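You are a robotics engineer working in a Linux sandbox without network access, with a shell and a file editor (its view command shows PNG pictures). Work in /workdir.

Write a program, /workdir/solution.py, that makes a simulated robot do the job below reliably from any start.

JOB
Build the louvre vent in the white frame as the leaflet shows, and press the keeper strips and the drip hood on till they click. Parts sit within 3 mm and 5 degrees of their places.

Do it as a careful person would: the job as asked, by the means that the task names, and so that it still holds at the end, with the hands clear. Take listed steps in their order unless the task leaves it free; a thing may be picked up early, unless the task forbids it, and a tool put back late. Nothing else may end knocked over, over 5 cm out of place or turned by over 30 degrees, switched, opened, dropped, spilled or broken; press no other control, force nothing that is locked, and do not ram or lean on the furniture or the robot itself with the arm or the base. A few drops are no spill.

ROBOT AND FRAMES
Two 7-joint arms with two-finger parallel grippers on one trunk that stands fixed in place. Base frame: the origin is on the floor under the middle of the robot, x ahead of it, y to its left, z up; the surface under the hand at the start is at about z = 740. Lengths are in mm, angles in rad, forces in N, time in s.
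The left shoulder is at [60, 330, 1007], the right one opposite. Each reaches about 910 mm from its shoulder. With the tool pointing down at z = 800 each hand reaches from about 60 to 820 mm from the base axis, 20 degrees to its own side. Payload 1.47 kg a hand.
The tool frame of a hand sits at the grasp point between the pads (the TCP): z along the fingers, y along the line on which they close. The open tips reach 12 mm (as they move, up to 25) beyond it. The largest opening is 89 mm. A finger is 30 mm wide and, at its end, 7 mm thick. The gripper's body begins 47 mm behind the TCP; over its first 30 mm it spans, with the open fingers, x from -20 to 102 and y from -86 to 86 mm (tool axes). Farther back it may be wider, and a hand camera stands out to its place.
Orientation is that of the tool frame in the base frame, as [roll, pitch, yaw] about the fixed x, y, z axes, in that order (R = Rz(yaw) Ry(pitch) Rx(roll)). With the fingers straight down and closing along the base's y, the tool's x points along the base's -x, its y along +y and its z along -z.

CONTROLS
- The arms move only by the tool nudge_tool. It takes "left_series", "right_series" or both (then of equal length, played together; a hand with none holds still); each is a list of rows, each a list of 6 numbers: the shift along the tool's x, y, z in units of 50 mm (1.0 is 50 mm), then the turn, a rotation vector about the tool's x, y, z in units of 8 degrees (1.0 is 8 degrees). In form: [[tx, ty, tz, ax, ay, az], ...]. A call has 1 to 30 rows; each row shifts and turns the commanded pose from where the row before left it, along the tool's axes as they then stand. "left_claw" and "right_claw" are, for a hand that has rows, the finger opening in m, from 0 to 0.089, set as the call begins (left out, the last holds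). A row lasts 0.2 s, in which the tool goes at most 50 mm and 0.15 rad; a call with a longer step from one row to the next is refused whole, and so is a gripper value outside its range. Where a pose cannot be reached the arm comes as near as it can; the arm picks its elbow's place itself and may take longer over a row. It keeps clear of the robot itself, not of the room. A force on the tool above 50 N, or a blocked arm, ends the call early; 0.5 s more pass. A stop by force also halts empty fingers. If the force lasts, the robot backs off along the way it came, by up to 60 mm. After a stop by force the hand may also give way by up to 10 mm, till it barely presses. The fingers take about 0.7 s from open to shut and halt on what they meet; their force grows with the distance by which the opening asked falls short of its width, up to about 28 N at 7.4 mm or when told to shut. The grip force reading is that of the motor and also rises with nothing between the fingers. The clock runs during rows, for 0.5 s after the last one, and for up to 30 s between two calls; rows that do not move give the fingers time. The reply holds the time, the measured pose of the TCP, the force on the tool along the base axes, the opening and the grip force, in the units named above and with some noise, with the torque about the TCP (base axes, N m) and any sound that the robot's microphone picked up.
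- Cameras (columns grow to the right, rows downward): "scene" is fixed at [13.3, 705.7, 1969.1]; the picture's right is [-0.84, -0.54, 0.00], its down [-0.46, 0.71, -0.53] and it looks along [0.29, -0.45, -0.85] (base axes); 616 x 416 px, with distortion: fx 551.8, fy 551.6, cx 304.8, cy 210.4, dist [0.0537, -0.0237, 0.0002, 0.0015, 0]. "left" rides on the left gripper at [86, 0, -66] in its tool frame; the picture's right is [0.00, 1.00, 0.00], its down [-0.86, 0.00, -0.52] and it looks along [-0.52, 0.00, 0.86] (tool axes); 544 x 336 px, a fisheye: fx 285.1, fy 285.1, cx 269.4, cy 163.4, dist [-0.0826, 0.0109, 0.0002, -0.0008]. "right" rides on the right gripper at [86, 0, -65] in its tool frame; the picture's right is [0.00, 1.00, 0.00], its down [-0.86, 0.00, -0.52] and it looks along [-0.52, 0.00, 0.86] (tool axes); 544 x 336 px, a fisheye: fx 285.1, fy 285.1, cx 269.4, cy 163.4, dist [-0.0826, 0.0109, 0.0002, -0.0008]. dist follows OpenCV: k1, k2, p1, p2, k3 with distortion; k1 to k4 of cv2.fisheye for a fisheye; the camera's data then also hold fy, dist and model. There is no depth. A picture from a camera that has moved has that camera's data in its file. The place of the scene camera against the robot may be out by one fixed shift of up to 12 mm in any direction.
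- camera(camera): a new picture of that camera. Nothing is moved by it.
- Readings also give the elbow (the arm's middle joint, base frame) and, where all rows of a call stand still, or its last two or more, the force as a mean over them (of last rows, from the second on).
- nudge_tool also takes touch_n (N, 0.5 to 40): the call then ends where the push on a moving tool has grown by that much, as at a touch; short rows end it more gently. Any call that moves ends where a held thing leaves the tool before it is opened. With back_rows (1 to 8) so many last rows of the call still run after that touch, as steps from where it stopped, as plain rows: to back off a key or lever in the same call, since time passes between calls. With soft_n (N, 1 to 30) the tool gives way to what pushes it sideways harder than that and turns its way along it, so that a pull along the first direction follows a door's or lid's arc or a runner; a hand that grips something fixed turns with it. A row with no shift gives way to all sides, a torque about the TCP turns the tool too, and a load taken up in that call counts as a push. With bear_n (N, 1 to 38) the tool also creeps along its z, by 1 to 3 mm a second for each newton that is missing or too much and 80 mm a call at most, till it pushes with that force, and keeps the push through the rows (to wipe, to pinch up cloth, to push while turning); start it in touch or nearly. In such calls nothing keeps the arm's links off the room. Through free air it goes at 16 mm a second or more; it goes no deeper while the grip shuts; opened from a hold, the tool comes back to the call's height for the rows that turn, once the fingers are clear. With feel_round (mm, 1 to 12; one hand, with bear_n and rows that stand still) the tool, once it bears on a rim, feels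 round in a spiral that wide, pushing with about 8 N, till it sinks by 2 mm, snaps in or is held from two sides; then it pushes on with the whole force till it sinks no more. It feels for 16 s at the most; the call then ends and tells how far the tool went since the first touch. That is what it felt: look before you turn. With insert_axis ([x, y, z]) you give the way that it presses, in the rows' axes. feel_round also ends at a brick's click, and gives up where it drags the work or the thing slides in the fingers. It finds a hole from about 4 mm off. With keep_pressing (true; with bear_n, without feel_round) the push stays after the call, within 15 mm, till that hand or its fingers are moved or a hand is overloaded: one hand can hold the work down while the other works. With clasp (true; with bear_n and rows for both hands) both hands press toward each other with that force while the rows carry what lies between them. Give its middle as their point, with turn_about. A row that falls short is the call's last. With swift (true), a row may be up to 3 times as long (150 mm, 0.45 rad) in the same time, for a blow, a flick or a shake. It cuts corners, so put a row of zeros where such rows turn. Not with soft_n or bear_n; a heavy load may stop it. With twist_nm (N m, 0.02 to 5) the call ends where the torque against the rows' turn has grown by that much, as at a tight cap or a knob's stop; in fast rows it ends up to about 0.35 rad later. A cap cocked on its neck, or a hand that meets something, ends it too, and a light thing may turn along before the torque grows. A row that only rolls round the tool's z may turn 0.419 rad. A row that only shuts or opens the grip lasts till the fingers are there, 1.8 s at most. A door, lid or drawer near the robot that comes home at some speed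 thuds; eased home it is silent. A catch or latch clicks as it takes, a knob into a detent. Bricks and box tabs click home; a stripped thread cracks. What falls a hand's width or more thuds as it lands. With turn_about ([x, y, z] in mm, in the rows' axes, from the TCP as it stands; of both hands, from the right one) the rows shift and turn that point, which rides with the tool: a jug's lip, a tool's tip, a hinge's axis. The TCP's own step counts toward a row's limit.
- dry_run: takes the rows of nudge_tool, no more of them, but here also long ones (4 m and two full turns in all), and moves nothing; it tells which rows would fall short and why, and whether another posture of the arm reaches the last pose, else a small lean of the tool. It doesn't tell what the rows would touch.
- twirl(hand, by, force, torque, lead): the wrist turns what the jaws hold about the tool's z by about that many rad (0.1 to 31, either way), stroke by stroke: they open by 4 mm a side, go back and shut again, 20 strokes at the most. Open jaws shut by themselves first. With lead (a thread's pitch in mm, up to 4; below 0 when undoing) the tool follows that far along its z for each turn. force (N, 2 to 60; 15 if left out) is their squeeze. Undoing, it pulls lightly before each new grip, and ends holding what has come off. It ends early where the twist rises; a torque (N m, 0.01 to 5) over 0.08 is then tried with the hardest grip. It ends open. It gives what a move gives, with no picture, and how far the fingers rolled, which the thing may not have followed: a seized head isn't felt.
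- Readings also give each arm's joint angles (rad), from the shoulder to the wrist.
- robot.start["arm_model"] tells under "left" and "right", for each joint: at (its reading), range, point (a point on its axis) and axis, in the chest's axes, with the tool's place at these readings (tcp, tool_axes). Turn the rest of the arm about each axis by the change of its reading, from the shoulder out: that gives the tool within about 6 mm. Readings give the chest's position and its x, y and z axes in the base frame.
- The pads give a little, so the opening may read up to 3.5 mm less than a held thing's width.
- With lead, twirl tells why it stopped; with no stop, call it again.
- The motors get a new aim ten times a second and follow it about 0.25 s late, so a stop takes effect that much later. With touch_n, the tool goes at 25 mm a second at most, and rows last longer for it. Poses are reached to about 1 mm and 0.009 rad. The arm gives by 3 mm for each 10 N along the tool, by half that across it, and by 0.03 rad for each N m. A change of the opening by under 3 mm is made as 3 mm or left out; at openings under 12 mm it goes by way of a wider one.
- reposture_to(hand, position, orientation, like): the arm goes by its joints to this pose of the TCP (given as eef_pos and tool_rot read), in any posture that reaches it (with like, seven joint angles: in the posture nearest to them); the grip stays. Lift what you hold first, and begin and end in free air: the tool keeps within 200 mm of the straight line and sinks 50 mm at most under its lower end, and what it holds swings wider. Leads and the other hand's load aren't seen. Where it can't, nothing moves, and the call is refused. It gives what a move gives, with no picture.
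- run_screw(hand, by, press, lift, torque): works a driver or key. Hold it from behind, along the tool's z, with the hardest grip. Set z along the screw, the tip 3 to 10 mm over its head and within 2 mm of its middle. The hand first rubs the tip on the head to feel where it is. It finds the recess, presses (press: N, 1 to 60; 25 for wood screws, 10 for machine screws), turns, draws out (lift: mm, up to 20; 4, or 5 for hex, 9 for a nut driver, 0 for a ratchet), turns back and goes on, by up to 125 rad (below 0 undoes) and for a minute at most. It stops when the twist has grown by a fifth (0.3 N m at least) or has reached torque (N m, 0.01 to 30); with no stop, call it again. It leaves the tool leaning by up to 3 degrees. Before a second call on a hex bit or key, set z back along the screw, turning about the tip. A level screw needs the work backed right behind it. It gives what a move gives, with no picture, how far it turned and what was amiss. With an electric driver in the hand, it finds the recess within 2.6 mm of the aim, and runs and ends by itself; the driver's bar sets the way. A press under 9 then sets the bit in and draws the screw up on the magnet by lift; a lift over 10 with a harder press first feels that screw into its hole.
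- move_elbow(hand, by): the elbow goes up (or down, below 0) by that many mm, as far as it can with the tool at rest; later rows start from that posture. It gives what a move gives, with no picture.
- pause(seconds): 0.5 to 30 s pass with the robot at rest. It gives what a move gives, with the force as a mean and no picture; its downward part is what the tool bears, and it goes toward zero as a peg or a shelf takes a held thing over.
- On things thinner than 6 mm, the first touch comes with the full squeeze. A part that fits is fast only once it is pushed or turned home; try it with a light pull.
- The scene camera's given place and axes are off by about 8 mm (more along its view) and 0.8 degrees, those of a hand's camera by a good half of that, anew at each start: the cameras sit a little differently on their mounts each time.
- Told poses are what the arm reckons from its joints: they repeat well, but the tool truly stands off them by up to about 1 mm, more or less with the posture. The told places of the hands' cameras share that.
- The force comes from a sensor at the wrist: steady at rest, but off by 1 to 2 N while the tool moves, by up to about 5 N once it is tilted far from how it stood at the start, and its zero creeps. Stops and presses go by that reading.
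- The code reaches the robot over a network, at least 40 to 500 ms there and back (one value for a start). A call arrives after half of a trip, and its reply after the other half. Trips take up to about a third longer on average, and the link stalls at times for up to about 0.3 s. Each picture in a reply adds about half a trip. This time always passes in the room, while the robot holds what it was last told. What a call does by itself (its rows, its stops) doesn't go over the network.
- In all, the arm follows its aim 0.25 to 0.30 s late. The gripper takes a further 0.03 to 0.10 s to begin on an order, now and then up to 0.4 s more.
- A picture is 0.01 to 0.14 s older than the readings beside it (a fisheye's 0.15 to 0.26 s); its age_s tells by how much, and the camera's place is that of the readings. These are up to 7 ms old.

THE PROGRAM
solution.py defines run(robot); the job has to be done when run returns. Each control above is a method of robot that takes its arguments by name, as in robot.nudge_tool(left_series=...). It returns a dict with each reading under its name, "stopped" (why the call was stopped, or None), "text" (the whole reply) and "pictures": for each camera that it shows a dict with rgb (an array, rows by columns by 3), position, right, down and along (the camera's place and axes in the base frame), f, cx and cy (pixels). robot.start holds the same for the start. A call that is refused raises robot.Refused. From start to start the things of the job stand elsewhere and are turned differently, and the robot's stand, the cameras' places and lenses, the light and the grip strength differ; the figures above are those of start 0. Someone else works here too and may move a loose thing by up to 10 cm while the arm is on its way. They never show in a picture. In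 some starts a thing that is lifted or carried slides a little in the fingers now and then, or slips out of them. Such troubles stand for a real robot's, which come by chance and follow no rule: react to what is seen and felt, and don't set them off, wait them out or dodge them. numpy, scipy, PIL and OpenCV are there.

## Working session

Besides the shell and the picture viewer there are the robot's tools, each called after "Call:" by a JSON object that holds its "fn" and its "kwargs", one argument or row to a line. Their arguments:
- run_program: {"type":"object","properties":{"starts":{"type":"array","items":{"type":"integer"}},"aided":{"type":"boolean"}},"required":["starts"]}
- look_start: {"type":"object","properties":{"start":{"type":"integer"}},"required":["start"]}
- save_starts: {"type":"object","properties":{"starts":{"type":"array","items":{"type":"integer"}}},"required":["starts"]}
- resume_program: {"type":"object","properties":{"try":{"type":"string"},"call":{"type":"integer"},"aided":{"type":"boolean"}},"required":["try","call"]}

Start 0 reads:
time_s: 0.0
left_eef_pos: [435.8, 324.9, 1031.6]
left_tool_rot: [-3.141, 0.0, 3.141]
left_ft_force: [0.0, 0.0, 0.0]
left_torque: [0.0, 0.0, 0.0]
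left_finger_gap: 88.9
left_grip_force: 0.1
left_joint angles: [0.92, -0.499, -0.738, 2.19, -0.337, 1.347, -2.819]
left_elbow: [23.7, 436.0, 1283.0]
right_eef_pos: [387.5, -54.9, 1089.1]
right_tool_rot: [3.142, 0.0, -3.141]
right_ft_force: [0.0, 0.0, 0.0]
right_torque: [0.0, 0.0, 0.0]
right_finger_gap: 88.9
right_grip_force: 0.0
right_joint angles: [0.632, -0.171, 0.059, 1.874, 0.01, 1.438, -2.452]
right_elbow: [60.0, -325.9, 1305.1]
chest position: [0.1, 0.0, 1006.9]
chest axes: [[1.0, 0.0, 0.0], [0.0, 1.0, 0.0], [0.0, 0.0, 1.0]]
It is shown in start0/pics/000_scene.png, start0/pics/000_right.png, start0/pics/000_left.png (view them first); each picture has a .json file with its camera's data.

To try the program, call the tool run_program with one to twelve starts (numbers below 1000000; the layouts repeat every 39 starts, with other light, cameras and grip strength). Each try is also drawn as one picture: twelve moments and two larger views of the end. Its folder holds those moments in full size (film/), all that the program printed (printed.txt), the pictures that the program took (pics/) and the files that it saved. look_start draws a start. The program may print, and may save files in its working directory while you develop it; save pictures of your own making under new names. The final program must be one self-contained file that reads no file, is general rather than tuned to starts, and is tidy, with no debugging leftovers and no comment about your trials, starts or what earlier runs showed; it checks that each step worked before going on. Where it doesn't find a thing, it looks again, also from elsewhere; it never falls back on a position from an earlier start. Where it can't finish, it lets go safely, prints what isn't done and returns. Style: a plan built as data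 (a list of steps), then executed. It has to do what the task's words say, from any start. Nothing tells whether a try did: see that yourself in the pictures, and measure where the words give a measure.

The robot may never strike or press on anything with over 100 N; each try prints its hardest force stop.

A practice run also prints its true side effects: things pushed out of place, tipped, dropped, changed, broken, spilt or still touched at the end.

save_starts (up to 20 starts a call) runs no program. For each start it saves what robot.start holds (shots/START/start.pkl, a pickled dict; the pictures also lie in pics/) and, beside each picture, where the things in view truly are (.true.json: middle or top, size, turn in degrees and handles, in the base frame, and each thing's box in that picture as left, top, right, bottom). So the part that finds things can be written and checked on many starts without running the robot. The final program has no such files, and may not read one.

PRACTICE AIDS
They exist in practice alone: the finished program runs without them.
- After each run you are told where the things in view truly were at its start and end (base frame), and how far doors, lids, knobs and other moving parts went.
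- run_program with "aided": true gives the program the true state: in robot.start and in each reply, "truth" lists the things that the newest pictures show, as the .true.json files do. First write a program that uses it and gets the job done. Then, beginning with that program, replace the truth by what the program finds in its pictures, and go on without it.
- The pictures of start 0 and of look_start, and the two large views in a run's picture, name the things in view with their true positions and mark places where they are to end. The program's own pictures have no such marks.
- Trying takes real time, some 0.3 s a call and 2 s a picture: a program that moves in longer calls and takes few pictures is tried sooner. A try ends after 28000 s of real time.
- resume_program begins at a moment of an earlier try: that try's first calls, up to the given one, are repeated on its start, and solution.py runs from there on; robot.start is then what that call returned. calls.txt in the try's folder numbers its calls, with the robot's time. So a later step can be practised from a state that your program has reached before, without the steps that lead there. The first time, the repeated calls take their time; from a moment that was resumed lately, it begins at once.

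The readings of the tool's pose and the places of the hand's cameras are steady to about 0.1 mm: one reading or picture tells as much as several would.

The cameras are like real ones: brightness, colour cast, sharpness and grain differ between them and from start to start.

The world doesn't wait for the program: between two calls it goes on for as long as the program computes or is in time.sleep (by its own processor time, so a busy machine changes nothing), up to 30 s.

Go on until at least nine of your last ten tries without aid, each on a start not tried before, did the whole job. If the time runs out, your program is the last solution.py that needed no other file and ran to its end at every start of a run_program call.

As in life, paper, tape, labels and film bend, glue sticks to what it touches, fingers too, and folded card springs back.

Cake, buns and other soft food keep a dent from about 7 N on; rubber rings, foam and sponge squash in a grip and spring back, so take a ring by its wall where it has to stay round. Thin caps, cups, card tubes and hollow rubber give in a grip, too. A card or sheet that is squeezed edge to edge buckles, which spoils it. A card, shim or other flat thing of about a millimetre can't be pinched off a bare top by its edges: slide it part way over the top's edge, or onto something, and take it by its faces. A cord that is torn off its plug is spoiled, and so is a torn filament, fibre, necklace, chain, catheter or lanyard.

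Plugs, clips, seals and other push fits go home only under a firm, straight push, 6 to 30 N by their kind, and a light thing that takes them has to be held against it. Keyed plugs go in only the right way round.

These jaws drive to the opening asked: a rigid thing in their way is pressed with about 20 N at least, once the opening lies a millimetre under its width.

```bash
cd /workdir; ls -laR . | head -50; cat start0/pics/*.json; nproc; free -g; python3 -c "import cv2, scipy, numpy; print(cv2.__version__, scipy.__version__, numpy.__version__)"; python3 --version
```

```text
.:
total 16
drwxr-xr-x  4 agent agent 4096 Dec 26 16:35 .
drwxr-xr-x 22 root  root  4096 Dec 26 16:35 ..
drwxr-xr-x  2 agent agent 4096 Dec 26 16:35 pics
drwxr-xr-x  3 agent agent 4096 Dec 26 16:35 start0

./pics:
total 8
drwxr-xr-x 2 agent agent 4096 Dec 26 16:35 .
drwxr-xr-x 4 agent agent 4096 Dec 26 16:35 ..

./start0:
total 12
drwxr-xr-x 3 agent agent 4096 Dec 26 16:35 .
drwxr-xr-x 4 agent agent 4096 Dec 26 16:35 ..
drwxr-xr-x 2 agent agent 4096 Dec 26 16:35 pics

./start0/pics:
total 1004
drwxr-xr-x 2 agent agent   4096 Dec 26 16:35 .
drwxr-xr-x 3 agent agent   4096 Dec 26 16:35 ..
-rw-r--r-- 1 agent agent    271 Jan  1  1970 000_left.json
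-rw-r--r-- 1 agent agent 269624 Jan  1  1970 000_left.png
-rw-r--r-- 1 agent agent    271 Jan  1  1970 000_right.json
-rw-r--r-- 1 agent agent 310014 Jan  1  1970 000_right.png
-rw-r--r-- 1 agent agent    274 Jan  1  1970 000_scene.json
-rw-r--r-- 1 agent agent 425320 Jan  1  1970 000_scene.png
{"position": [349.8, 326.6, 1096.9], "right": [-0.0007, 1.0, -0.0016], "down": [0.8566, 0.0015, 0.5159], "along": [0.5159, -0.001, -0.8566], "f": 285.1, "cx": 269.4, "cy": 163.4, "fy": 285.1, "dist": [-0.0826, 0.0109, 0.0002, -0.0008], "model": "fisheye", "age_s": 0.228}{"position": [301.4, -54.2, 1154.3], "right": [-0.0004, 1.0, -0.0015], "down": [0.8566, 0.0012, 0.5159], "along": [0.5159, -0.001, -0.8566], "f": 285.1, "cx": 269.4, "cy": 163.4, "fy": 285.1, "dist": [-0.0826, 0.0109, 0.0002, -0.0008], "model": "fisheye", "age_s": 0.235}{"position": [13.3, 705.7, 1969.1], "right": [-0.8418, -0.5398, 0.0], "down": [-0.4565, 0.7118, -0.5338], "along": [0.2882, -0.4494, -0.8456], "f": 551.8, "cx": 304.8, "cy": 210.4, "fy": 551.6, "dist": [0.0537, -0.0237, 0.0002, 0.0015, 0], "model": "radial", "age_s": 0.038}2
               total        used        free      shared  buff/cache   available
Mem:               3           0           3           0           0           3
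Swap:              0           0           0
4.12.0 1.16.1 2.3.5
Python 3.13.15
```

View /workdir/start0/pics/000_scene.png

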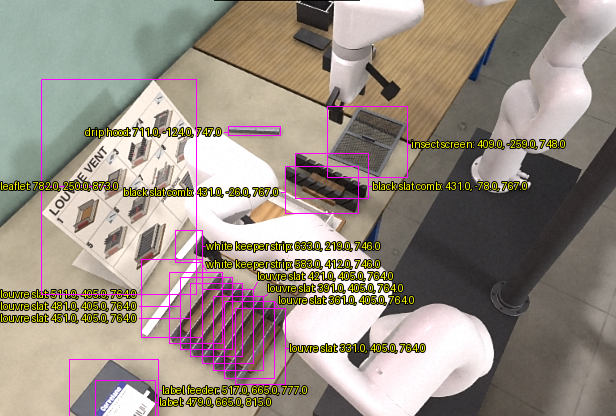

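View /workdir/start0/pics/000_right.png

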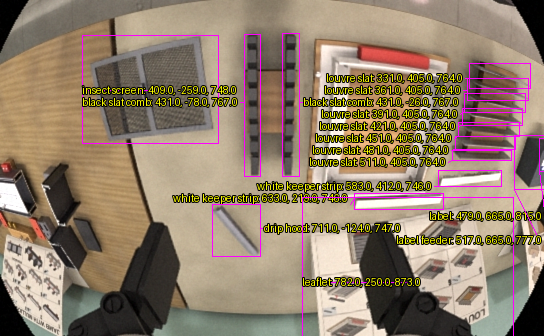

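View /workdir/start0/pics/000_left.png

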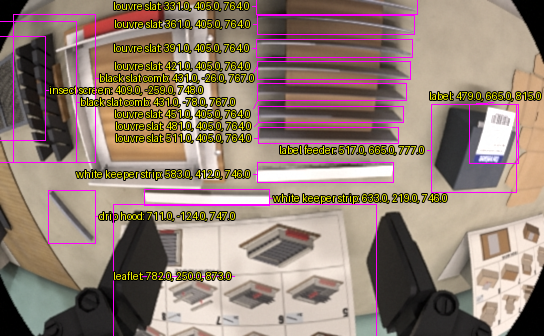

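Call:
{"fn": "save_starts", "kwargs": {
  "starts": [0,1,2,3,4,5,6,7,8,9,10,11,12,13,14,15,16,17,18,19]
}}

```text
shots/0: start.pkl, pics/000_scene.true.json, pics/000_right.true.json, pics/000_left.true.json
shots/1: start.pkl, pics/000_scene.true.json, pics/000_right.true.json, pics/000_left.true.json
shots/2: start.pkl, pics/000_scene.true.json, pics/000_right.true.json, pics/000_left.true.json
shots/3: start.pkl, pics/000_scene.true.json, pics/000_right.true.json, pics/000_left.true.json
shots/4: start.pkl, pics/000_scene.true.json, pics/000_right.true.json, pics/000_left.true.json
shots/5: start.pkl, pics/000_scene.true.json, pics/000_right.true.json, pics/000_left.true.json
shots/6: start.pkl, pics/000_scene.true.json, pics/000_right.true.json, pics/000_left.true.json
shots/7: start.pkl, pics/000_scene.true.json, pics/000_right.true.json, pics/000_left.true.json
shots/8: start.pkl, pics/000_scene.true.json, pics/000_right.true.json, pics/000_left.true.json
shots/9: start.pkl, pics/000_scene.true.json, pics/000_right.true.json, pics/000_left.true.json
shots/10: start.pkl, pics/000_scene.true.json, pics/000_right.true.json, pics/000_left.true.json
shots/11: start.pkl, pics/000_scene.true.json, pics/000_right.true.json, pics/000_left.true.json
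shots/12: start.pkl, pics/000_scene.true.json, pics/000_right.true.json, pics/000_left.true.json
shots/13: start.pkl, pics/000_scene.true.json, pics/000_right.true.json, pics/000_left.true.json
shots/14: start.pkl, pics/000_scene.true.json, pics/000_right.true.json, pics/000_left.true.json
shots/15: start.pkl, pics/000_scene.true.json, pics/000_right.true.json, pics/000_left.true.json
shots/16: start.pkl, pics/000_scene.true.json, pics/000_right.true.json, pics/000_left.true.json
shots/17: start.pkl, pics/000_scene.true.json, pics/000_right.true.json, pics/000_left.true.json
shots/18: start.pkl, pics/000_scene.true.json, pics/000_right.true.json, pics/000_left.true.json
shots/19: start.pkl, pics/000_scene.true.json, pics/000_right.true.json, pics/000_left.true.json
```

Call:
{"fn": "look_start", "kwargs": {
  "start": 1
}}

```text
time_s: 0.0
left_eef_pos: [417.7, 332.8, 1042.6]
left_tool_rot: [3.141, 0.0, -3.142]
left_ft_force: [0.0, 0.0, 0.0]
left_torque: [0.0, 0.0, 0.0]
left_finger_gap: 88.8
left_grip_force: 0.1
left_joint angles: [-1.023, -0.634, 0.77, 2.204, 0.429, 1.436, 2.721]
left_elbow: [16.9, 188.9, 1265.0]
right_eef_pos: [387.1, -59.1, 1085.4]
right_tool_rot: [3.141, 0.0, 3.14]
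right_ft_force: [0.0, 0.0, 0.0]
right_torque: [0.0, 0.0, 0.0]
right_finger_gap: 88.8
right_grip_force: 0.0
right_joint angles: [0.616, -0.182, 0.068, 1.897, 0.012, 1.426, -2.461]
right_elbow: [57.0, -328.1, 1304.7]
chest position: [-0.1, 0.1, 1007.0]
chest axes: [[1.0, -0.0004, 0.0], [0.0004, 1.0, 0.0], [0.0, 0.0, 1.0]]
pictures: runs/002_start1/pics/000_scene.png, runs/002_start1/pics/000_right.png, runs/002_start1/pics/000_left.png
```

```bash
cd /workdir; ls -R shots/0 runs; cat shots/0/pics/000_scene.true.json; echo; python3 -c "
import pickle
s=pickle.load(open('shots/0/start.pkl','rb'))
for k,v in s.items():
    if k=='pictures':
        for c,p in v.items(): print(c,{a:(b if a!='rgb' else b.shape) for a,b in p.items()})
    else: print(k,v)
"
```

```text
runs:
002_start1

runs/002_start1:
pics

runs/002_start1/pics:
000_left.json
000_left.png
000_right.json
000_right.png
000_scene.json
000_scene.png

shots/0:
pics
start.pkl

shots/0/pics:
000_left.json
000_left.png
000_left.true.json
000_right.json
000_right.png
000_right.true.json
000_scene.json
000_scene.png
000_scene.true.json
{"time_s": 0.0, "things": [{"name": "insect screen", "centre": [409.0, -259.0, 748.0], "size": [156.0, 212.0, 17.0], "yaw": 4.0, "tilt": 0, "foot_top_z": [740.0, 757.0], "box": [327, 106, 407, 177]}, {"name": "black slat comb", "centre": [431.0, -26.0, 767.0], "size": [12.0, 213.0, 47.0], "yaw": -90.0, "tilt": 0, "foot_top_z": [744.0, 791.0], "box": [285, 166, 358, 213]}, {"name": "black slat comb", "centre": [431.0, -78.0, 767.0], "size": [12.0, 213.0, 47.0], "yaw": -90.0, "tilt": 0, "foot_top_z": [744.0, 791.0], "box": [295, 153, 368, 198]}, {"name": "louvre slat", "centre": [331.0, 405.0, 764.0], "size": [188.0, 3.0, 38.0], "yaw": -90.0, "tilt": 0, "foot_top_z": [745.0, 783.0], "box":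 [235, 308, 285, 384]}, {"name": "louvre slat", "centre": [361.0, 405.0, 764.0], "size": [188.0, 3.0, 38.0], "yaw": -90.0, "tilt": 0, "foot_top_z": [745.0, 783.0], "box": [224, 301, 274, 378]}, {"name": "louvre slat", "centre": [391.0, 405.0, 764.0], "size": [188.0, 3.0, 38.0], "yaw": -90.0, "tilt": 0, "foot_top_z": [745.0, 783.0], "box": [213, 296, 263, 370]}, {"name": "louvre slat", "centre": [421.0, 405.0, 764.0], "size": [188.0, 3.0, 38.0], "yaw": -90.0, "tilt": 0, "foot_top_z": [745.0, 783.0], "box": [202, 289, 253, 363]}, {"name": "louvre slat", "centre": [451.0, 405.0, 764.0], "size": [188.0, 3.0, 38.0], "yaw": -90.0, "tilt": 0, "foot_top_z": [745.0, 783.0], "box": [190, 283, 242, 356]}, {"name": "louvre slat", "centre": [481.0, 405.0, 764.0], "size": [188.0, 3.0, 38.0], "yaw": -90.0, "tilt": 0, "foot_top_z": [745.0, 783.0], "box": [180, 277, 232, 349]}, {"name": "louvre slat", "centre": [511.0, 405.0, 764.0], "size": [188.0, 3.0, 38.0], "yaw": -90.0, "tilt": 0, "foot_top_z": [745.0, 783.0], "box": [169, 272, 222, 343]}, {"name": "white keeper strip", "centre": [583.0, 412.0, 746.0], "size": [19.0, 212.0, 12.0], "yaw": 2.0, "tilt": 0, "foot_top_z": [740.0, 752.0], "box": [141, 259, 202, 337]}, {"name": "white keeper strip", "centre": [633.0, 219.0, 746.0], "size": [19.0, 212.0, 12.0], "yaw": 0.0, "tilt": 0, "foot_top_z": [740.0, 752.0], "box": [175, 230, 202, 262]}, {"name": "drip hood", "centre": [711.0, -124.0, 747.0], "size": [148.0, 25.0, 15.0], "yaw": -152.0, "tilt": 0, "foot_top_z": [740.0, 755.0], "box": [228, 126, 280, 135]}, {"name": "leaflet", "centre": [782.0, 250.0, 873.0], "size": [420.0, 193.0, 265.0], "yaw": -83.0, "tilt": 0, "foot_top_z": [740.0, 1005.0], "box": [41, 79, 196, 294]}, {"name": "label", "centre": [479.0, 665.0, 815.0], "size": [76.0,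 90.0, 0.0], "yaw": -90.0, "tilt": 0, "foot_top_z": [814.0, 816.0], "box": [95, 380, 155, 422]}, {"name": "label feeder", "centre": [517.0, 665.0, 777.0], "size": [120.0, 118.0, 75.0], "yaw": -90.0, "tilt": 0, "foot_top_z": [740.0, 815.0], "box": [69, 359, 158, 422]}]}
stopped None
text time_s: 0.0
left_eef_pos: [435.8, 324.9, 1031.6]
left_tool_rot: [-3.141, 0.0, 3.141]
left_ft_force: [0.0, 0.0, 0.0]
left_torque: [0.0, 0.0, 0.0]
left_finger_gap: 88.9
left_grip_force: 0.1
left_joint angles: [0.92, -0.499, -0.738, 2.19, -0.337, 1.347, -2.819]
left_elbow: [23.7, 436.0, 1283.0]
right_eef_pos: [387.5, -54.9, 1089.1]
right_tool_rot: [3.142, 0.0, -3.141]
right_ft_force: [0.0, 0.0, 0.0]
right_torque: [0.0, 0.0, 0.0]
right_finger_gap: 88.9
right_grip_force: 0.0
right_joint angles: [0.632, -0.171, 0.059, 1.874, 0.01, 1.438, -2.452]
right_elbow: [60.0, -325.9, 1305.1]
chest position: [0.1, 0.0, 1006.9]
chest axes: [[1.0, 0.0, 0.0], [0.0, 1.0, 0.0], [0.0, 0.0, 1.0]]
time_s 0.0
left_eef_pos [435.8, 324.9, 1031.6]
left_tool_rot [-3.141, 0.0, 3.141]
left_ft_force [0.0, 0.0, 0.0]
left_torque [0.0, 0.0, 0.0]
left_finger_gap 88.9
left_grip_force 0.1
left_joint angles [0.92, -0.499, -0.738, 2.19, -0.337, 1.347, -2.819]
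left_elbow [23.7, 436.0, 1283.0]
right_eef_pos [387.5, -54.9, 1089.1]
right_tool_rot [3.142, 0.0, -3.141]
right_ft_force [0.0, 0.0, 0.0]
right_torque [0.0, 0.0, 0.0]
right_finger_gap 88.9
right_grip_force 0.0
right_joint angles [0.632, -0.171, 0.059, 1.874, 0.01, 1.438, -2.452]
right_elbow [60.0, -325.9, 1305.1]
chest position [0.1, 0.0, 1006.9]
chest axes [[1.0, 0.0, 0.0], [0.0, 1.0, 0.0], [0.0, 0.0, 1.0]]
scene {'position': array([  13.3,  705.7, 1969.1]), 'right': array([-0.8418, -0.5398,  0.    ]), 'down': array([-0.4565,  0.7118, -0.5338]), 'along': array([ 0.2882, -0.4494, -0.8456]), 'f': 551.8, 'cx': 304.8, 'cy': 210.4, 'fy': 551.6, 'dist': array([ 0.0537, -0.0237,  0.0002,  0.0015,  0.    ]), 'model': 'radial', 'age_s': 0.038, 'rgb': (416, 616, 3)}
right {'position': array([ 301.4,  -54.2, 1154.3]), 'right': array([-4.0e-04,  1.0e+00, -1.5e-03]), 'down': array([0.8566, 0.0012, 0.5159]), 'along': array([ 0.5159, -0.001 , -0.8566]), 'f': 285.1, 'cx': 269.4, 'cy': 163.4, 'fy': 285.1, 'dist': array([-0.0826,  0.0109,  0.0002, -0.0008]), 'model': 'fisheye', 'age_s': 0.235, 'rgb': (336, 544, 3)}
left {'position': array([ 349.8,  326.6, 1096.9]), 'right': array([-7.0e-04,  1.0e+00, -1.6e-03]), 'down': array([0.8566, 0.0015, 0.5159]), 'along': array([ 0.5159, -0.001 , -0.8566]), 'f': 285.1, 'cx': 269.4, 'cy': 163.4, 'fy': 285.1, 'dist': array([-0.0826,  0.0109,  0.0002, -0.0008]), 'model': 'fisheye', 'age_s': 0.228, 'rgb': (336, 544, 3)}
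arm_model {'left': {'at': [0.91926, -0.49916, -0.73845, 2.18986, -0.3365, 1.34774, -2.81906], 'range': [[-3.05433, 3.05433], [-2.02458, 2.05949], [-3.05433, 3.05433], [-0.05236, 3.15905], [-3.05433, 3.05433], [-1.65806, 3.10669], [-3.05433, 3.05433]], 'point': [[60.0, 330.0, 0.0], [60.0, 330.0, 0.0], [-25.0, 441.5, 257.3], [23.7, 435.8, 275.8], [364.0, 349.2, 271.4], [364.0, 349.2, 271.4], [436.1, 325.1, 174.4]], 'axis': [[0.0, 0.0, -1.0], [0.7952, 0.6064, 0.0], [0.2902, -0.3806, -0.878], [0.2296, 0.9184, -0.3222], [-0.925, 0.3089, 0.2213], [0.3166, 0.9485, -0.0003], [0.0002, 0.0003, 1.0]], 'slides': [False, False, False, False, False, False, False], 'tcp': [436.1, 325.1, 24.6], 'tool_axes': [[-1.0, -0.0003, 0.0002], [-0.0003, 1.0, -0.0003], [-0.0002, -0.0003, -1.0]]}, 'right': {'at': [0.63216, -0.17069, 0.05969, 1.87448, 0.01012, 1.43763, -2.45201], 'range': [[-3.05433, 3.05433], [-2.02458, 2.05949], [-3.05433, 3.05433], [-0.05236, 3.15905], [-3.05433, 3.05433], [-1.65806, 3.10669], [-3.05433, 3.05433]], 'point': [[60.0, -330.0, 0.0], [60.0, -330.0, 0.0], [19.9, -359.4, 288.7], [59.7, -326.4, 297.6], [329.0, -103.2, 328.9], [329.0, -103.2, 328.9], [387.6, -54.8, 231.9]], 'axis': [[0.0, 0.0, 1.0], [-0.5909, 0.8067, 0.0], [-0.137, -0.1004, 0.9855], [-0.6374, 0.7705, -0.0101], [0.7646, 0.6307, -0.133], [-0.6364, 0.7714, -0.0001], [-0.0001, -0.0002, -1.0]], 'slides': [False, False, False, False, False, False, False], 'tcp': [387.6, -54.8, 82.1], 'tool_axes': [[-1.0, -0.0002, 0.0001], [-0.0002, 1.0, -0.0002], [-0.0001, -0.0002, -1.0]]}}
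```

```bash
cd /workdir; mkdir -p tmp; python3 -c "
from PIL import Image
import numpy as np
ims=[Image.open(f'shots/{i}/pics/000_scene.png') for i in range(6)]
W=Image.new('RGB',(616*3,416*2))
for i,m in enumerate(ims): W.paste(m,(616*(i%3),416*(i//3)))
W.save('tmp/a.png')
m=Image.open('shots/0/pics/000_right.png').resize((544*3,336*3),Image.LANCZOS); m.save('tmp/b.png')
m=Image.open('shots/0/pics/000_left.png').resize((544*3,336*3),Image.LANCZOS); m.save('tmp/c.png')
"
```

```text
(no output)
```

View /workdir/tmp/a.png

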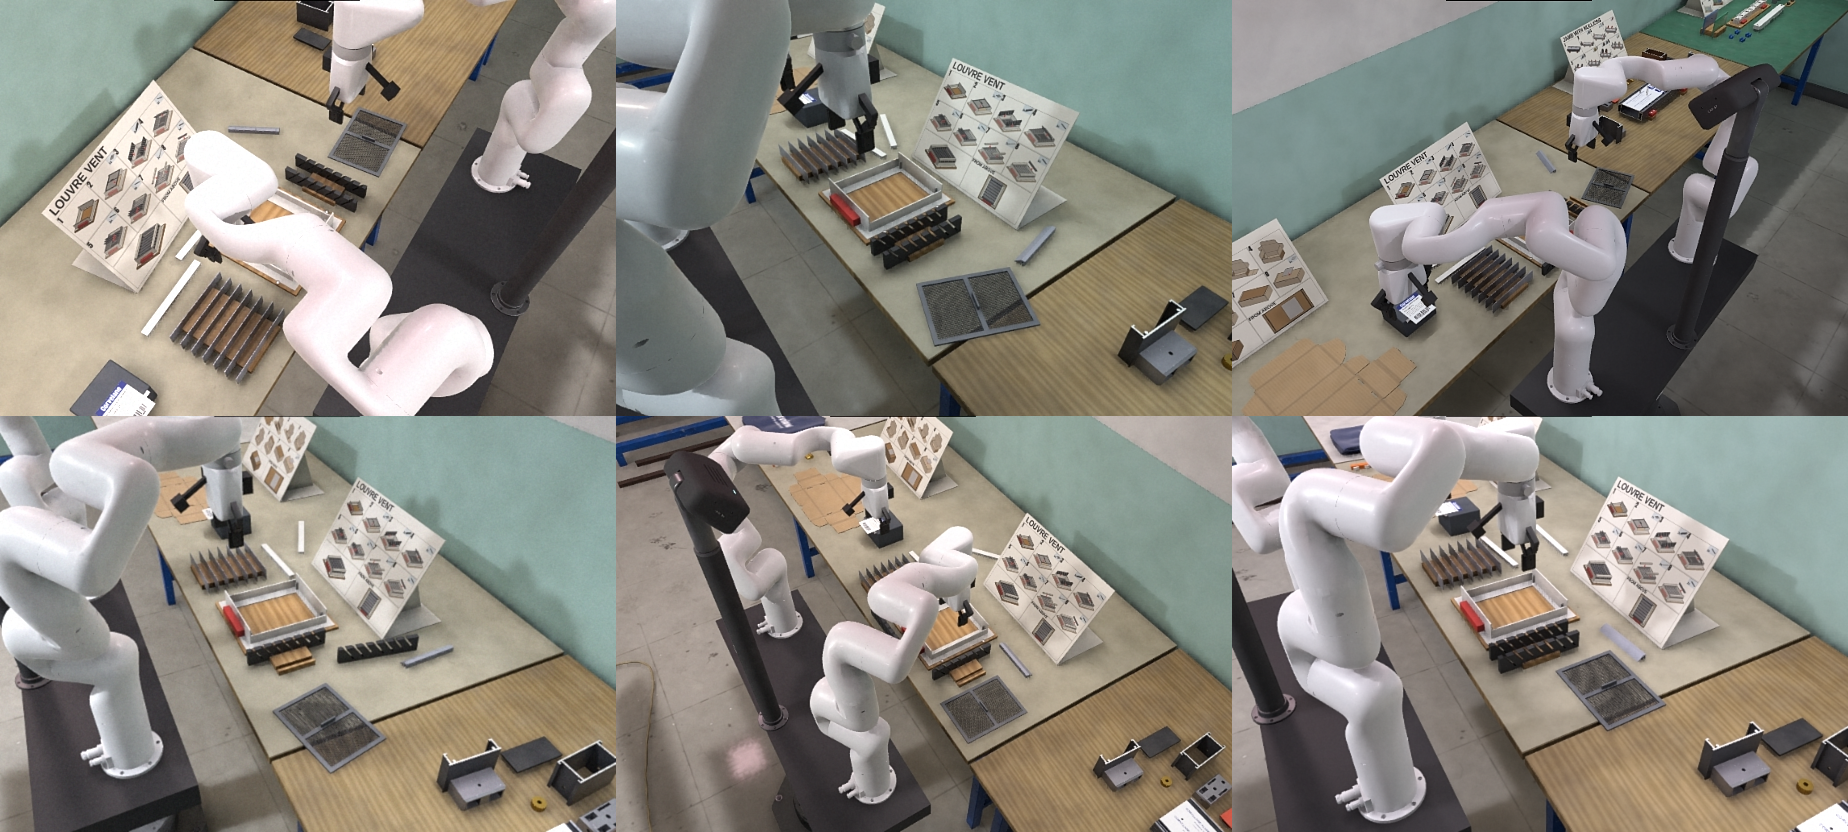

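View /workdir/tmp/b.png

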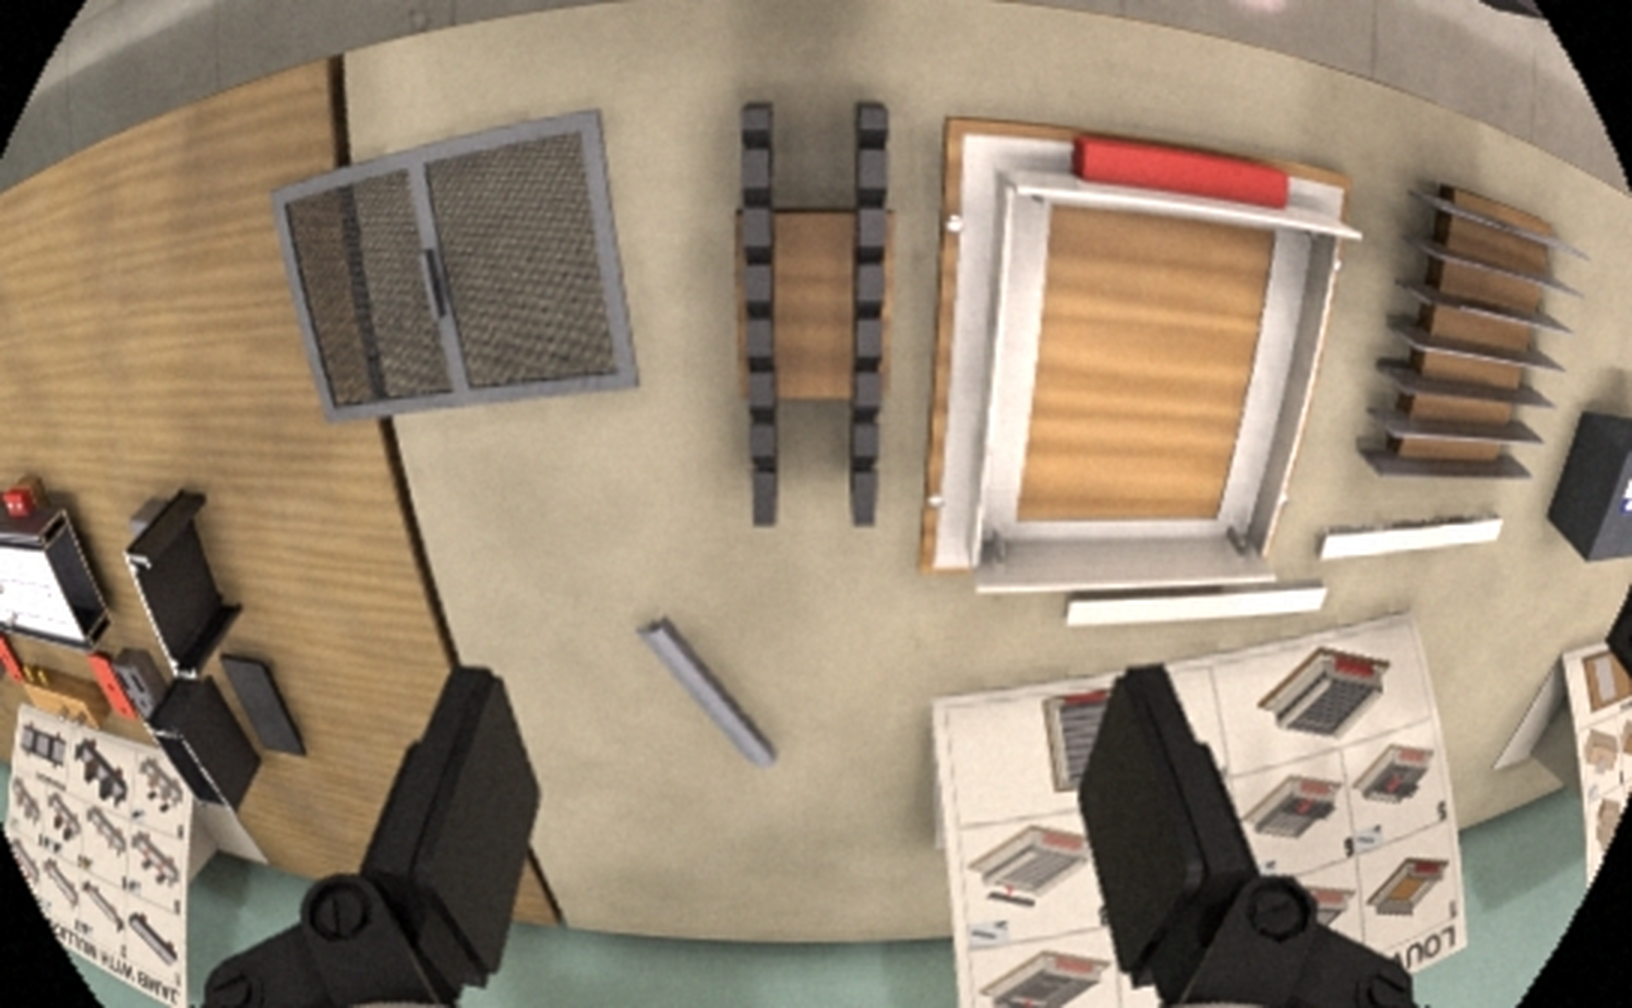

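View /workdir/tmp/c.png

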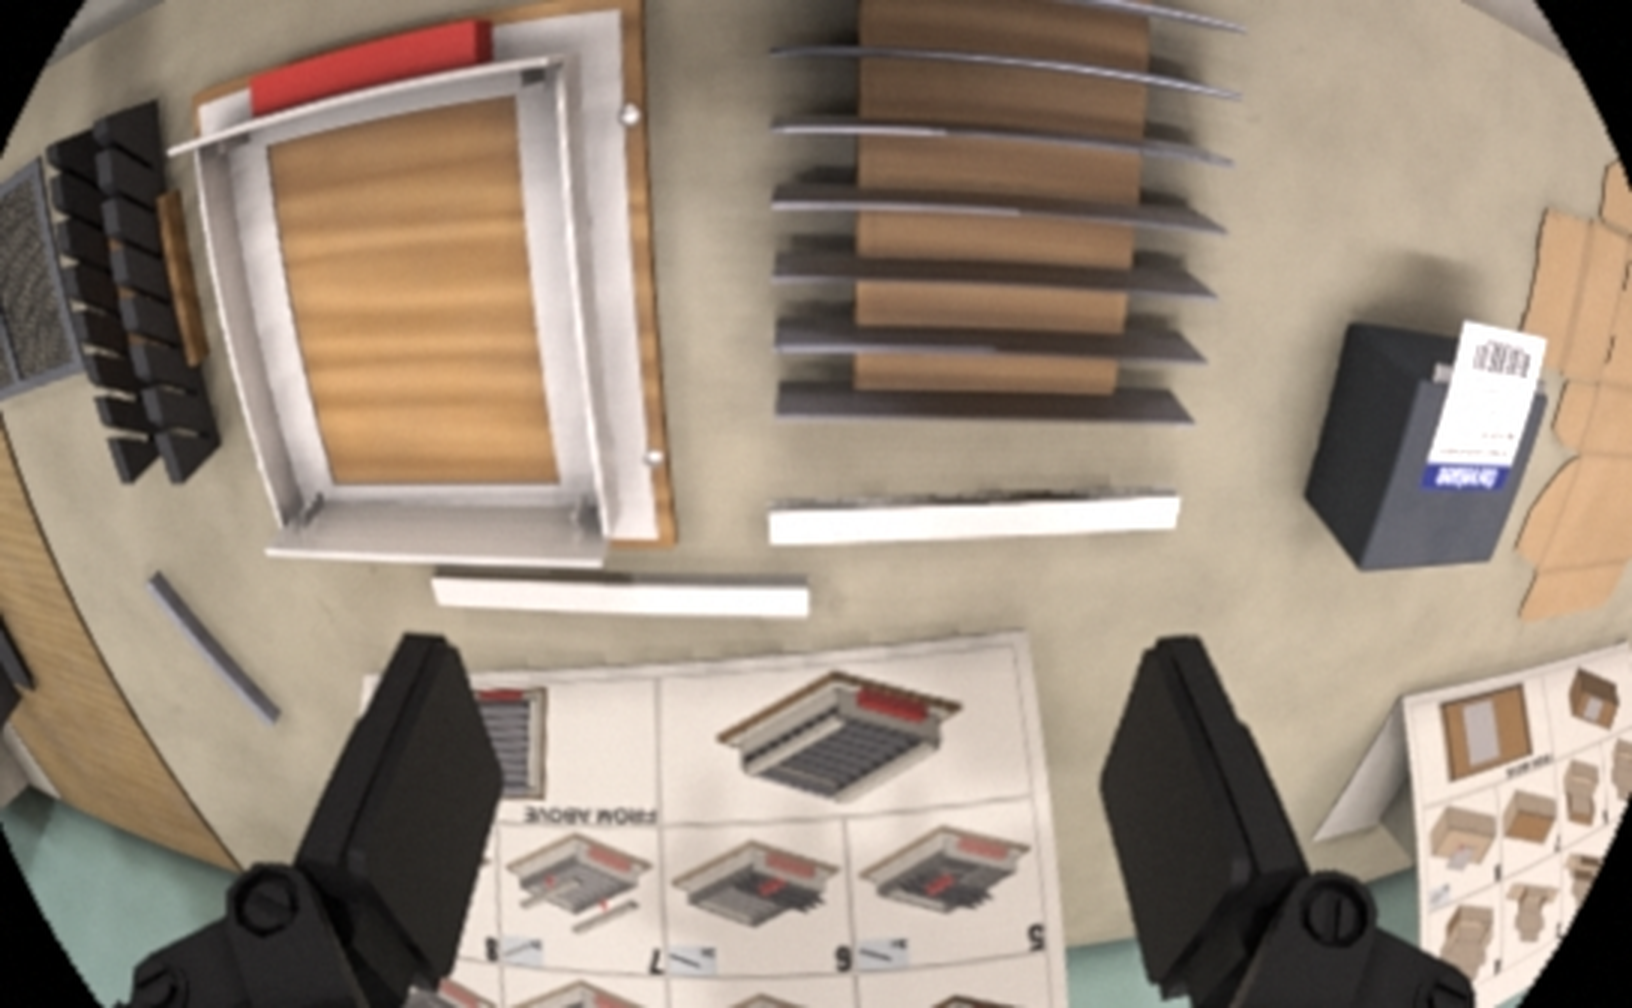

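```bash
cd /workdir; cat > tmp/lst.py <<'E'
import json,sys,glob
for s in map(int,sys.argv[1:]):
    th={}
    for c in ['scene','right','left']:
        for t in json.load(open(f'shots/{s}/pics/000_{c}.true.json'))['things']:
            th[(t['name'],tuple(t['centre']))]=t
    print('== start',s)
    sl=sorted([t for t in th.values() if t['name']=='louvre slat'],key=lambda t:t['centre'])
    if sl: print('  slats',len(sl),sl[0]['centre'],sl[-1]['centre'],set(t['yaw'] for t in sl),sl[0]['size'],set(t['tilt'] for t in sl))
    for t in sorted(th.values(),key=lambda t:t['name']):
        if t['name'] in('louvre slat',): continue
        if t['name'] in ('insect screen','black slat comb','white keeper strip','drip hood','leaflet') or s==0:
            print('  ',t['name'],t['centre'],t['size'],t['yaw'],t['tilt'],{k:v for k,v in t.items() if k not in('name','centre','size','yaw','tilt','box','foot_top_z')})
    print('   others',sorted(set(t['name'] for t in th.values())-{'insect screen','black slat comb','white keeper strip','drip hood','leaflet','louvre slat'}))
E
python3 tmp/lst.py $(seq 0 19)
```

```text
== start 0
  slats 7 [331.0, 405.0, 764.0] [511.0, 405.0, 764.0] {-90.0} [188.0, 3.0, 38.0] {0}
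   black slat comb [431.0, -26.0, 767.0] [12.0, 213.0, 47.0] -90.0 0 {}
   black slat comb [431.0, -78.0, 767.0] [12.0, 213.0, 47.0] -90.0 0 {}
   drip hood [711.0, -124.0, 747.0] [148.0, 25.0, 15.0] -152.0 0 {}
   insect screen [409.0, -259.0, 748.0] [156.0, 212.0, 17.0] 4.0 0 {}
   label [479.0, 665.0, 815.0] [76.0, 90.0, 0.0] -90.0 0 {}
   label feeder [517.0, 665.0, 777.0] [120.0, 118.0, 75.0] -90.0 0 {}
   leaflet [782.0, 250.0, 873.0] [420.0, 193.0, 265.0] -83.0 0 {}
   white keeper strip [583.0, 412.0, 746.0] [19.0, 212.0, 12.0] 2.0 0 {}
   white keeper strip [633.0, 219.0, 746.0] [19.0, 212.0, 12.0] 0.0 0 {}
   others ['label', 'label feeder']
== start 1
  slats 7 [431.0, 405.0, 764.0] [611.0, 405.0, 764.0] {-90.0} [188.0, 3.0, 38.0] {0}
   black slat comb [531.0, -26.0, 767.0] [12.0, 213.0, 47.0] -90.0 0 {}
   black slat comb [531.0, -78.0, 767.0] [12.0, 213.0, 47.0] -90.0 0 {}
   drip hood [746.0, -222.0, 747.0] [148.0, 25.0, 15.0] 14.0 0 {}
   insect screen [520.0, -265.0, 748.0] [156.0, 212.0, 17.0] 67.0 0 {}
   white keeper strip [660.0, 409.0, 746.0] [19.0, 212.0, 12.0] 6.0 0 {}
   white keeper strip [767.0, 430.0, 746.0] [19.0, 212.0, 12.0] -23.0 0 {}
   others ['label']
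== start 2
  slats 7 [381.0, 205.0, 764.0] [561.0, 205.0, 764.0] {-90.0} [188.0, 3.0, 38.0] {0}
   black slat comb [481.0, -226.0, 767.0] [12.0, 213.0, 47.0] -90.0 0 {}
   black slat comb [360.0, -28.0, 763.0] [12.0, 213.0, 47.0] -2.0 0 {}
   drip hood [747.0, -405.0, 747.0] [148.0, 25.0, 15.0] -26.0 0 {}
   insect screen [458.0, -440.0, 748.0] [156.0, 212.0, 17.0] -162.0 0 {}
   white keeper strip [602.0, 220.0, 746.0] [19.0, 212.0, 12.0] -2.0 0 {}
   white keeper strip [666.0, 262.0, 746.0] [19.0, 212.0, 12.0] -10.0 0 {}
   others ['label', 'mailer right front ear', 'mailer right inner wall']
== start 3
  slats 7 [381.0, 255.0, 764.0] [561.0, 255.0, 764.0] {-90.0} [188.0, 3.0, 38.0] {0}
   black slat comb [481.0, -176.0, 767.0] [12.0, 213.0, 47.0] -90.0 0 {}
   black slat comb [689.0, -276.0, 763.0] [12.0, 213.0, 47.0] -100.0 0 {}
   drip hood [801.0, -333.0, 747.0] [148.0, 25.0, 15.0] 2.0 0 {}
   insect screen [468.0, -431.0, 748.0] [156.0, 212.0, 17.0] -168.0 0 {}
   white keeper strip [634.0, 250.0, 746.0] [19.0, 212.0, 12.0] 3.0 0 {}
   white keeper strip [768.0, 356.0, 746.0] [19.0, 212.0, 12.0] 155.0 0 {}
   others ['label']
== start 4
  slats 7 [381.0, 305.0, 764.0] [561.0, 305.0, 764.0] {-90.0} [188.0, 3.0, 38.0] {0}
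   black slat comb [481.0, -126.0, 767.0] [12.0, 213.0, 47.0] -90.0 0 {}
   black slat comb [344.0, 114.0, 763.0] [12.0, 213.0, 47.0] -179.0 0 {}
   drip hood [645.0, -194.0, 747.0] [148.0, 25.0, 15.0] -91.0 0 {}
   insect screen [453.0, -289.0, 748.0] [156.0, 212.0, 17.0] -91.0 0 {}
   leaflet [843.0, -69.0, 873.0] [420.0, 193.0, 265.0] -91.0 0 {}
   white keeper strip [615.0, 315.0, 746.0] [19.0, 212.0, 12.0] 4.0 0 {}
   white keeper strip [821.0, 305.0, 746.0] [19.0, 212.0, 12.0] -144.0 0 {}
   others ['label', 'label feeder']
== start 5
  slats 7 [381.0, 355.0, 764.0] [561.0, 355.0, 764.0] {-90.0} [188.0, 3.0, 38.0] {0}
   black slat comb [481.0, -76.0, 767.0] [12.0, 213.0, 47.0] -90.0 0 {}
   black slat comb [481.0, -128.0, 767.0] [12.0, 213.0, 47.0] -90.0 0 {}
   drip hood [689.0, -172.0, 747.0] [148.0, 25.0, 15.0] 95.0 0 {}
   insect screen [573.0, -287.0, 748.0] [156.0, 212.0, 17.0] -179.0 0 {}
   leaflet [852.0, -24.0, 873.0] [420.0, 193.0, 265.0] -88.0 0 {}
   white keeper strip [610.0, 384.0, 746.0] [19.0, 212.0, 12.0] 5.0 0 {}
   white keeper strip [789.0, 375.0, 746.0] [19.0, 212.0, 12.0] 179.0 0 {}
   others []
== start 6
  slats 7 [381.0, 355.0, 764.0] [561.0, 355.0, 764.0] {-90.0} [188.0, 3.0, 38.0] {0}
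   black slat comb [526.0, -51.0, 763.0] [12.0, 213.0, 47.0] 93.0 0 {}
   black slat comb [481.0, -128.0, 767.0] [12.0, 213.0, 47.0] -90.0 0 {}
   drip hood [714.0, -279.0, 747.0] [148.0, 25.0, 15.0] 141.0 0 {}
   insect screen [439.0, -287.0, 748.0] [156.0, 212.0, 17.0] 32.0 0 {}
   leaflet [841.0, 23.0, 873.0] [420.0, 193.0, 265.0] -104.0 0 {}
   white keeper strip [614.0, 413.0, 746.0] [19.0, 212.0, 12.0] 4.0 0 {}
   white keeper strip [767.0, 414.0, 746.0] [19.0, 212.0, 12.0] -165.0 0 {}
   others []
== start 7
  slats 7 [481.0, 255.0, 764.0] [661.0, 255.0, 764.0] {-90.0} [188.0, 3.0, 38.0] {0}
   black slat comb [581.0, -176.0, 767.0] [12.0, 213.0, 47.0] -90.0 0 {}
   black slat comb [581.0, -228.0, 767.0] [12.0, 213.0, 47.0] -90.0 0 {}
   drip hood [867.0, -238.0, 747.0] [148.0, 25.0, 15.0] 179.0 0 {}
   insect screen [677.0, -447.0, 748.0] [156.0, 212.0, 17.0] 13.0 0 {}
   white keeper strip [716.0, 249.0, 746.0] [19.0, 212.0, 12.0] -5.0 0 {}
   white keeper strip [869.0, 326.0, 746.0] [19.0, 212.0, 12.0] 118.0 0 {}
   others []
== start 8
  slats 7 [381.0, 255.0, 764.0] [561.0, 255.0, 764.0] {-90.0} [188.0, 3.0, 38.0] {0}
   black slat comb [481.0, -176.0, 767.0] [12.0, 213.0, 47.0] -90.0 0 {}
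   black slat comb [481.0, -228.0, 767.0] [12.0, 213.0, 47.0] -90.0 0 {}
   drip hood [781.0, -325.0, 747.0] [148.0, 25.0, 15.0] -2.0 0 {}
   insect screen [518.0, -367.0, 748.0] [156.0, 212.0, 17.0] 85.0 0 {}
   white keeper strip [619.0, 256.0, 746.0] [19.0, 212.0, 12.0] 3.0 0 {}
   white keeper strip [690.0, 304.0, 746.0] [19.0, 212.0, 12.0] -7.0 0 {}
   others ['label', 'label feeder']
== start 9
  slats 7 [381.0, 255.0, 764.0] [561.0, 255.0, 764.0] {-90.0} [188.0, 3.0, 38.0] {0}
   black slat comb [706.0, 92.0, 763.0] [12.0, 213.0, 47.0] -177.0 0 {}
   black slat comb [481.0, -228.0, 767.0] [12.0, 213.0, 47.0] -90.0 0 {}
   drip hood [804.0, -321.0, 747.0] [148.0, 25.0, 15.0] -141.0 0 {}
   insect screen [487.0, -405.0, 748.0] [156.0, 212.0, 17.0] -148.0 0 {}
   white keeper strip [610.0, 272.0, 746.0] [19.0, 212.0, 12.0] -6.0 0 {}
   white keeper strip [666.0, 329.0, 746.0] [19.0, 212.0, 12.0] -179.0 0 {}
   others ['label']
== start 10
  slats 7 [381.0, 255.0, 764.0] [561.0, 255.0, 764.0] {-90.0} [188.0, 3.0, 38.0] {0}
   black slat comb [481.0, -176.0, 767.0] [12.0, 213.0, 47.0] -90.0 0 {}
   black slat comb [481.0, -228.0, 767.0] [12.0, 213.0, 47.0] -90.0 0 {}
   drip hood [669.0, -282.0, 747.0] [148.0, 25.0, 15.0] -74.0 0 {}
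   insect screen [485.0, -402.0, 748.0] [156.0, 212.0, 17.0] 115.0 0 {}
   white keeper strip [612.0, 237.0, 746.0] [19.0, 212.0, 12.0] -9.0 0 {}
   white keeper strip [678.0, 258.0, 746.0] [19.0, 212.0, 12.0] -4.0 0 {}
   others ['label', 'label feeder']
== start 11
  slats 7 [331.0, 355.0, 764.0] [511.0, 355.0, 764.0] {-90.0} [188.0, 3.0, 38.0] {0}
   black slat comb [636.0, -21.0, 763.0] [12.0, 213.0, 47.0] -172.0 0 {}
   black slat comb [431.0, -128.0, 767.0] [12.0, 213.0, 47.0] -90.0 0 {}
   drip hood [677.0, -276.0, 747.0] [148.0, 25.0, 15.0] -152.0 0 {}
   insect screen [381.0, -296.0, 748.0] [156.0, 212.0, 17.0] -10.0 0 {}
   leaflet [803.0, 106.0, 873.0] [420.0, 193.0, 265.0] -86.0 0 {}
   white keeper strip [634.0, 455.0, 746.0] [19.0, 212.0, 12.0] -104.0 0 {}
   white keeper strip [648.0, 234.0, 746.0] [19.0, 212.0, 12.0] 2.0 0 {}
   others ['label', 'label feeder']
== start 12
  slats 7 [431.0, 305.0, 764.0] [611.0, 305.0, 764.0] {-90.0} [188.0, 3.0, 38.0] {0}
   black slat comb [531.0, -126.0, 767.0] [12.0, 213.0, 47.0] -90.0 0 {}
   black slat comb [531.0, -178.0, 767.0] [12.0, 213.0, 47.0] -90.0 0 {}
   drip hood [746.0, -201.0, 747.0] [148.0, 25.0, 15.0] -84.0 0 {}
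   insect screen [533.0, -399.0, 748.0] [156.0, 212.0, 17.0] 10.0 0 {}
   white keeper strip [666.0, 327.0, 746.0] [19.0, 212.0, 12.0] 3.0 0 {}
   white keeper strip [792.0, 422.0, 746.0] [19.0, 212.0, 12.0] 176.0 0 {}
   others []
== start 13
  slats 7 [381.0, 205.0, 764.0] [561.0, 205.0, 764.0] {-90.0} [188.0, 3.0, 38.0] {0}
   black slat comb [481.0, -226.0, 767.0] [12.0, 213.0, 47.0] -90.0 0 {}
   black slat comb [481.0, -278.0, 767.0] [12.0, 213.0, 47.0] -90.0 0 {}
   drip hood [757.0, -356.0, 747.0] [148.0, 25.0, 15.0] 115.0 0 {}
   insect screen [484.0, -484.0, 748.0] [156.0, 212.0, 17.0] -32.0 0 {}
   white keeper strip [611.0, 207.0, 746.0] [19.0, 212.0, 12.0] 9.0 0 {}
   white keeper strip [682.0, 141.0, 746.0] [19.0, 212.0, 12.0] 10.0 0 {}
   others ['label', 'label feeder']
== start 14
  slats 7 [331.0, 405.0, 764.0] [511.0, 405.0, 764.0] {-90.0} [188.0, 3.0, 38.0] {0}
   black slat comb [431.0, -26.0, 767.0] [12.0, 213.0, 47.0] -90.0 0 {}
   black slat comb [431.0, -78.0, 767.0] [12.0, 213.0, 47.0] -90.0 0 {}
   drip hood [632.0, -27.0, 747.0] [148.0, 25.0, 15.0] -114.0 0 {}
   insect screen [618.0, -253.0, 748.0] [156.0, 212.0, 17.0] 98.0 0 {}
   leaflet [798.0, 161.0, 873.0] [420.0, 193.0, 265.0] -88.0 0 {}
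   white keeper strip [565.0, 411.0, 746.0] [19.0, 212.0, 12.0] 0.0 0 {}
   white keeper strip [635.0, 439.0, 746.0] [19.0, 212.0, 12.0] -5.0 0 {}
   others ['label', 'label feeder']
== start 15
  slats 7 [381.0, 355.0, 764.0] [561.0, 355.0, 764.0] {-90.0} [188.0, 3.0, 38.0] {0}
   black slat comb [481.0, -76.0, 767.0] [12.0, 213.0, 47.0] -90.0 0 {}
   black slat comb [714.0, -83.0, 763.0] [12.0, 213.0, 47.0] -92.0 0 {}
   drip hood [864.0, -186.0, 747.0] [148.0, 25.0, 15.0] 159.0 0 {}
   insect screen [484.0, -300.0, 748.0] [156.0, 212.0, 17.0] 55.0 0 {}
   white keeper strip [643.0, 384.0, 746.0] [19.0, 212.0, 12.0] 12.0 0 {}
   white keeper strip [710.0, 178.0, 746.0] [19.0, 212.0, 12.0] 176.0 0 {}
   others []
== start 16
  slats 7 [481.0, 355.0, 764.0] [661.0, 355.0, 764.0] {-90.0} [188.0, 3.0, 38.0] {0}
   black slat comb [581.0, -76.0, 767.0] [12.0, 213.0, 47.0] -90.0 0 {}
   black slat comb [581.0, -128.0, 767.0] [12.0, 213.0, 47.0] -90.0 0 {}
   drip hood [772.0, -155.0, 747.0] [148.0, 25.0, 15.0] -143.0 0 {}
   insect screen [561.0, -251.0, 748.0] [156.0, 212.0, 17.0] -97.0 0 {}
   white keeper strip [722.0, 398.0, 746.0] [19.0, 212.0, 12.0] -3.0 0 {}
   white keeper strip [849.0, 430.0, 746.0] [19.0, 212.0, 12.0] -48.0 0 {}
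   others []
== start 17
  slats 7 [431.0, 305.0, 764.0] [611.0, 305.0, 764.0] {-90.0} [188.0, 3.0, 38.0] {0}
   black slat comb [531.0, -126.0, 767.0] [12.0, 213.0, 47.0] -90.0 0 {}
   black slat comb [620.0, -258.0, 763.0] [12.0, 213.0, 47.0] 165.0 0 {}
   drip hood [738.0, -255.0, 747.0] [148.0, 25.0, 15.0] 100.0 0 {}
   insect screen [471.0, -361.0, 748.0] [156.0, 212.0, 17.0] -12.0 0 {}
   white keeper strip [680.0, 299.0, 746.0] [19.0, 212.0, 12.0] -15.0 0 {}
   white keeper strip [716.0, 27.0, 746.0] [19.0, 212.0, 12.0] 177.0 0 {}
   others []
== start 18
  slats 7 [431.0, 305.0, 764.0] [611.0, 305.0, 764.0] {-90.0} [188.0, 3.0, 38.0] {0}
   black slat comb [639.0, -242.0, 763.0] [12.0, 213.0, 47.0] 172.0 0 {}
   black slat comb [760.0, -132.0, 763.0] [12.0, 213.0, 47.0] 6.0 0 {}
   drip hood [706.0, -262.0, 747.0] [148.0, 25.0, 15.0] -86.0 0 {}
   insect screen [480.0, -329.0, 748.0] [156.0, 212.0, 17.0] -179.0 0 {}
   white keeper strip [802.0, 321.0, 746.0] [19.0, 212.0, 12.0] -102.0 0 {}
   white keeper strip [753.0, 145.0, 746.0] [19.0, 212.0, 12.0] -12.0 0 {}
   others ['label', 'label feeder']
== start 19
  slats 7 [481.0, 305.0, 764.0] [661.0, 305.0, 764.0] {-90.0} [188.0, 3.0, 38.0] {0}
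   black slat comb [581.0, -126.0, 767.0] [12.0, 213.0, 47.0] -90.0 0 {}
   black slat comb [581.0, -178.0, 767.0] [12.0, 213.0, 47.0] -90.0 0 {}
   drip hood [852.0, -291.0, 747.0] [148.0, 25.0, 15.0] -157.0 0 {}
   insect screen [552.0, -389.0, 748.0] [156.0, 212.0, 17.0] -151.0 0 {}
   white keeper strip [706.0, 286.0, 746.0] [19.0, 212.0, 12.0] 0.0 0 {}
   white keeper strip [798.0, 307.0, 746.0] [19.0, 212.0, 12.0] -180.0 0 {}
   others []
```

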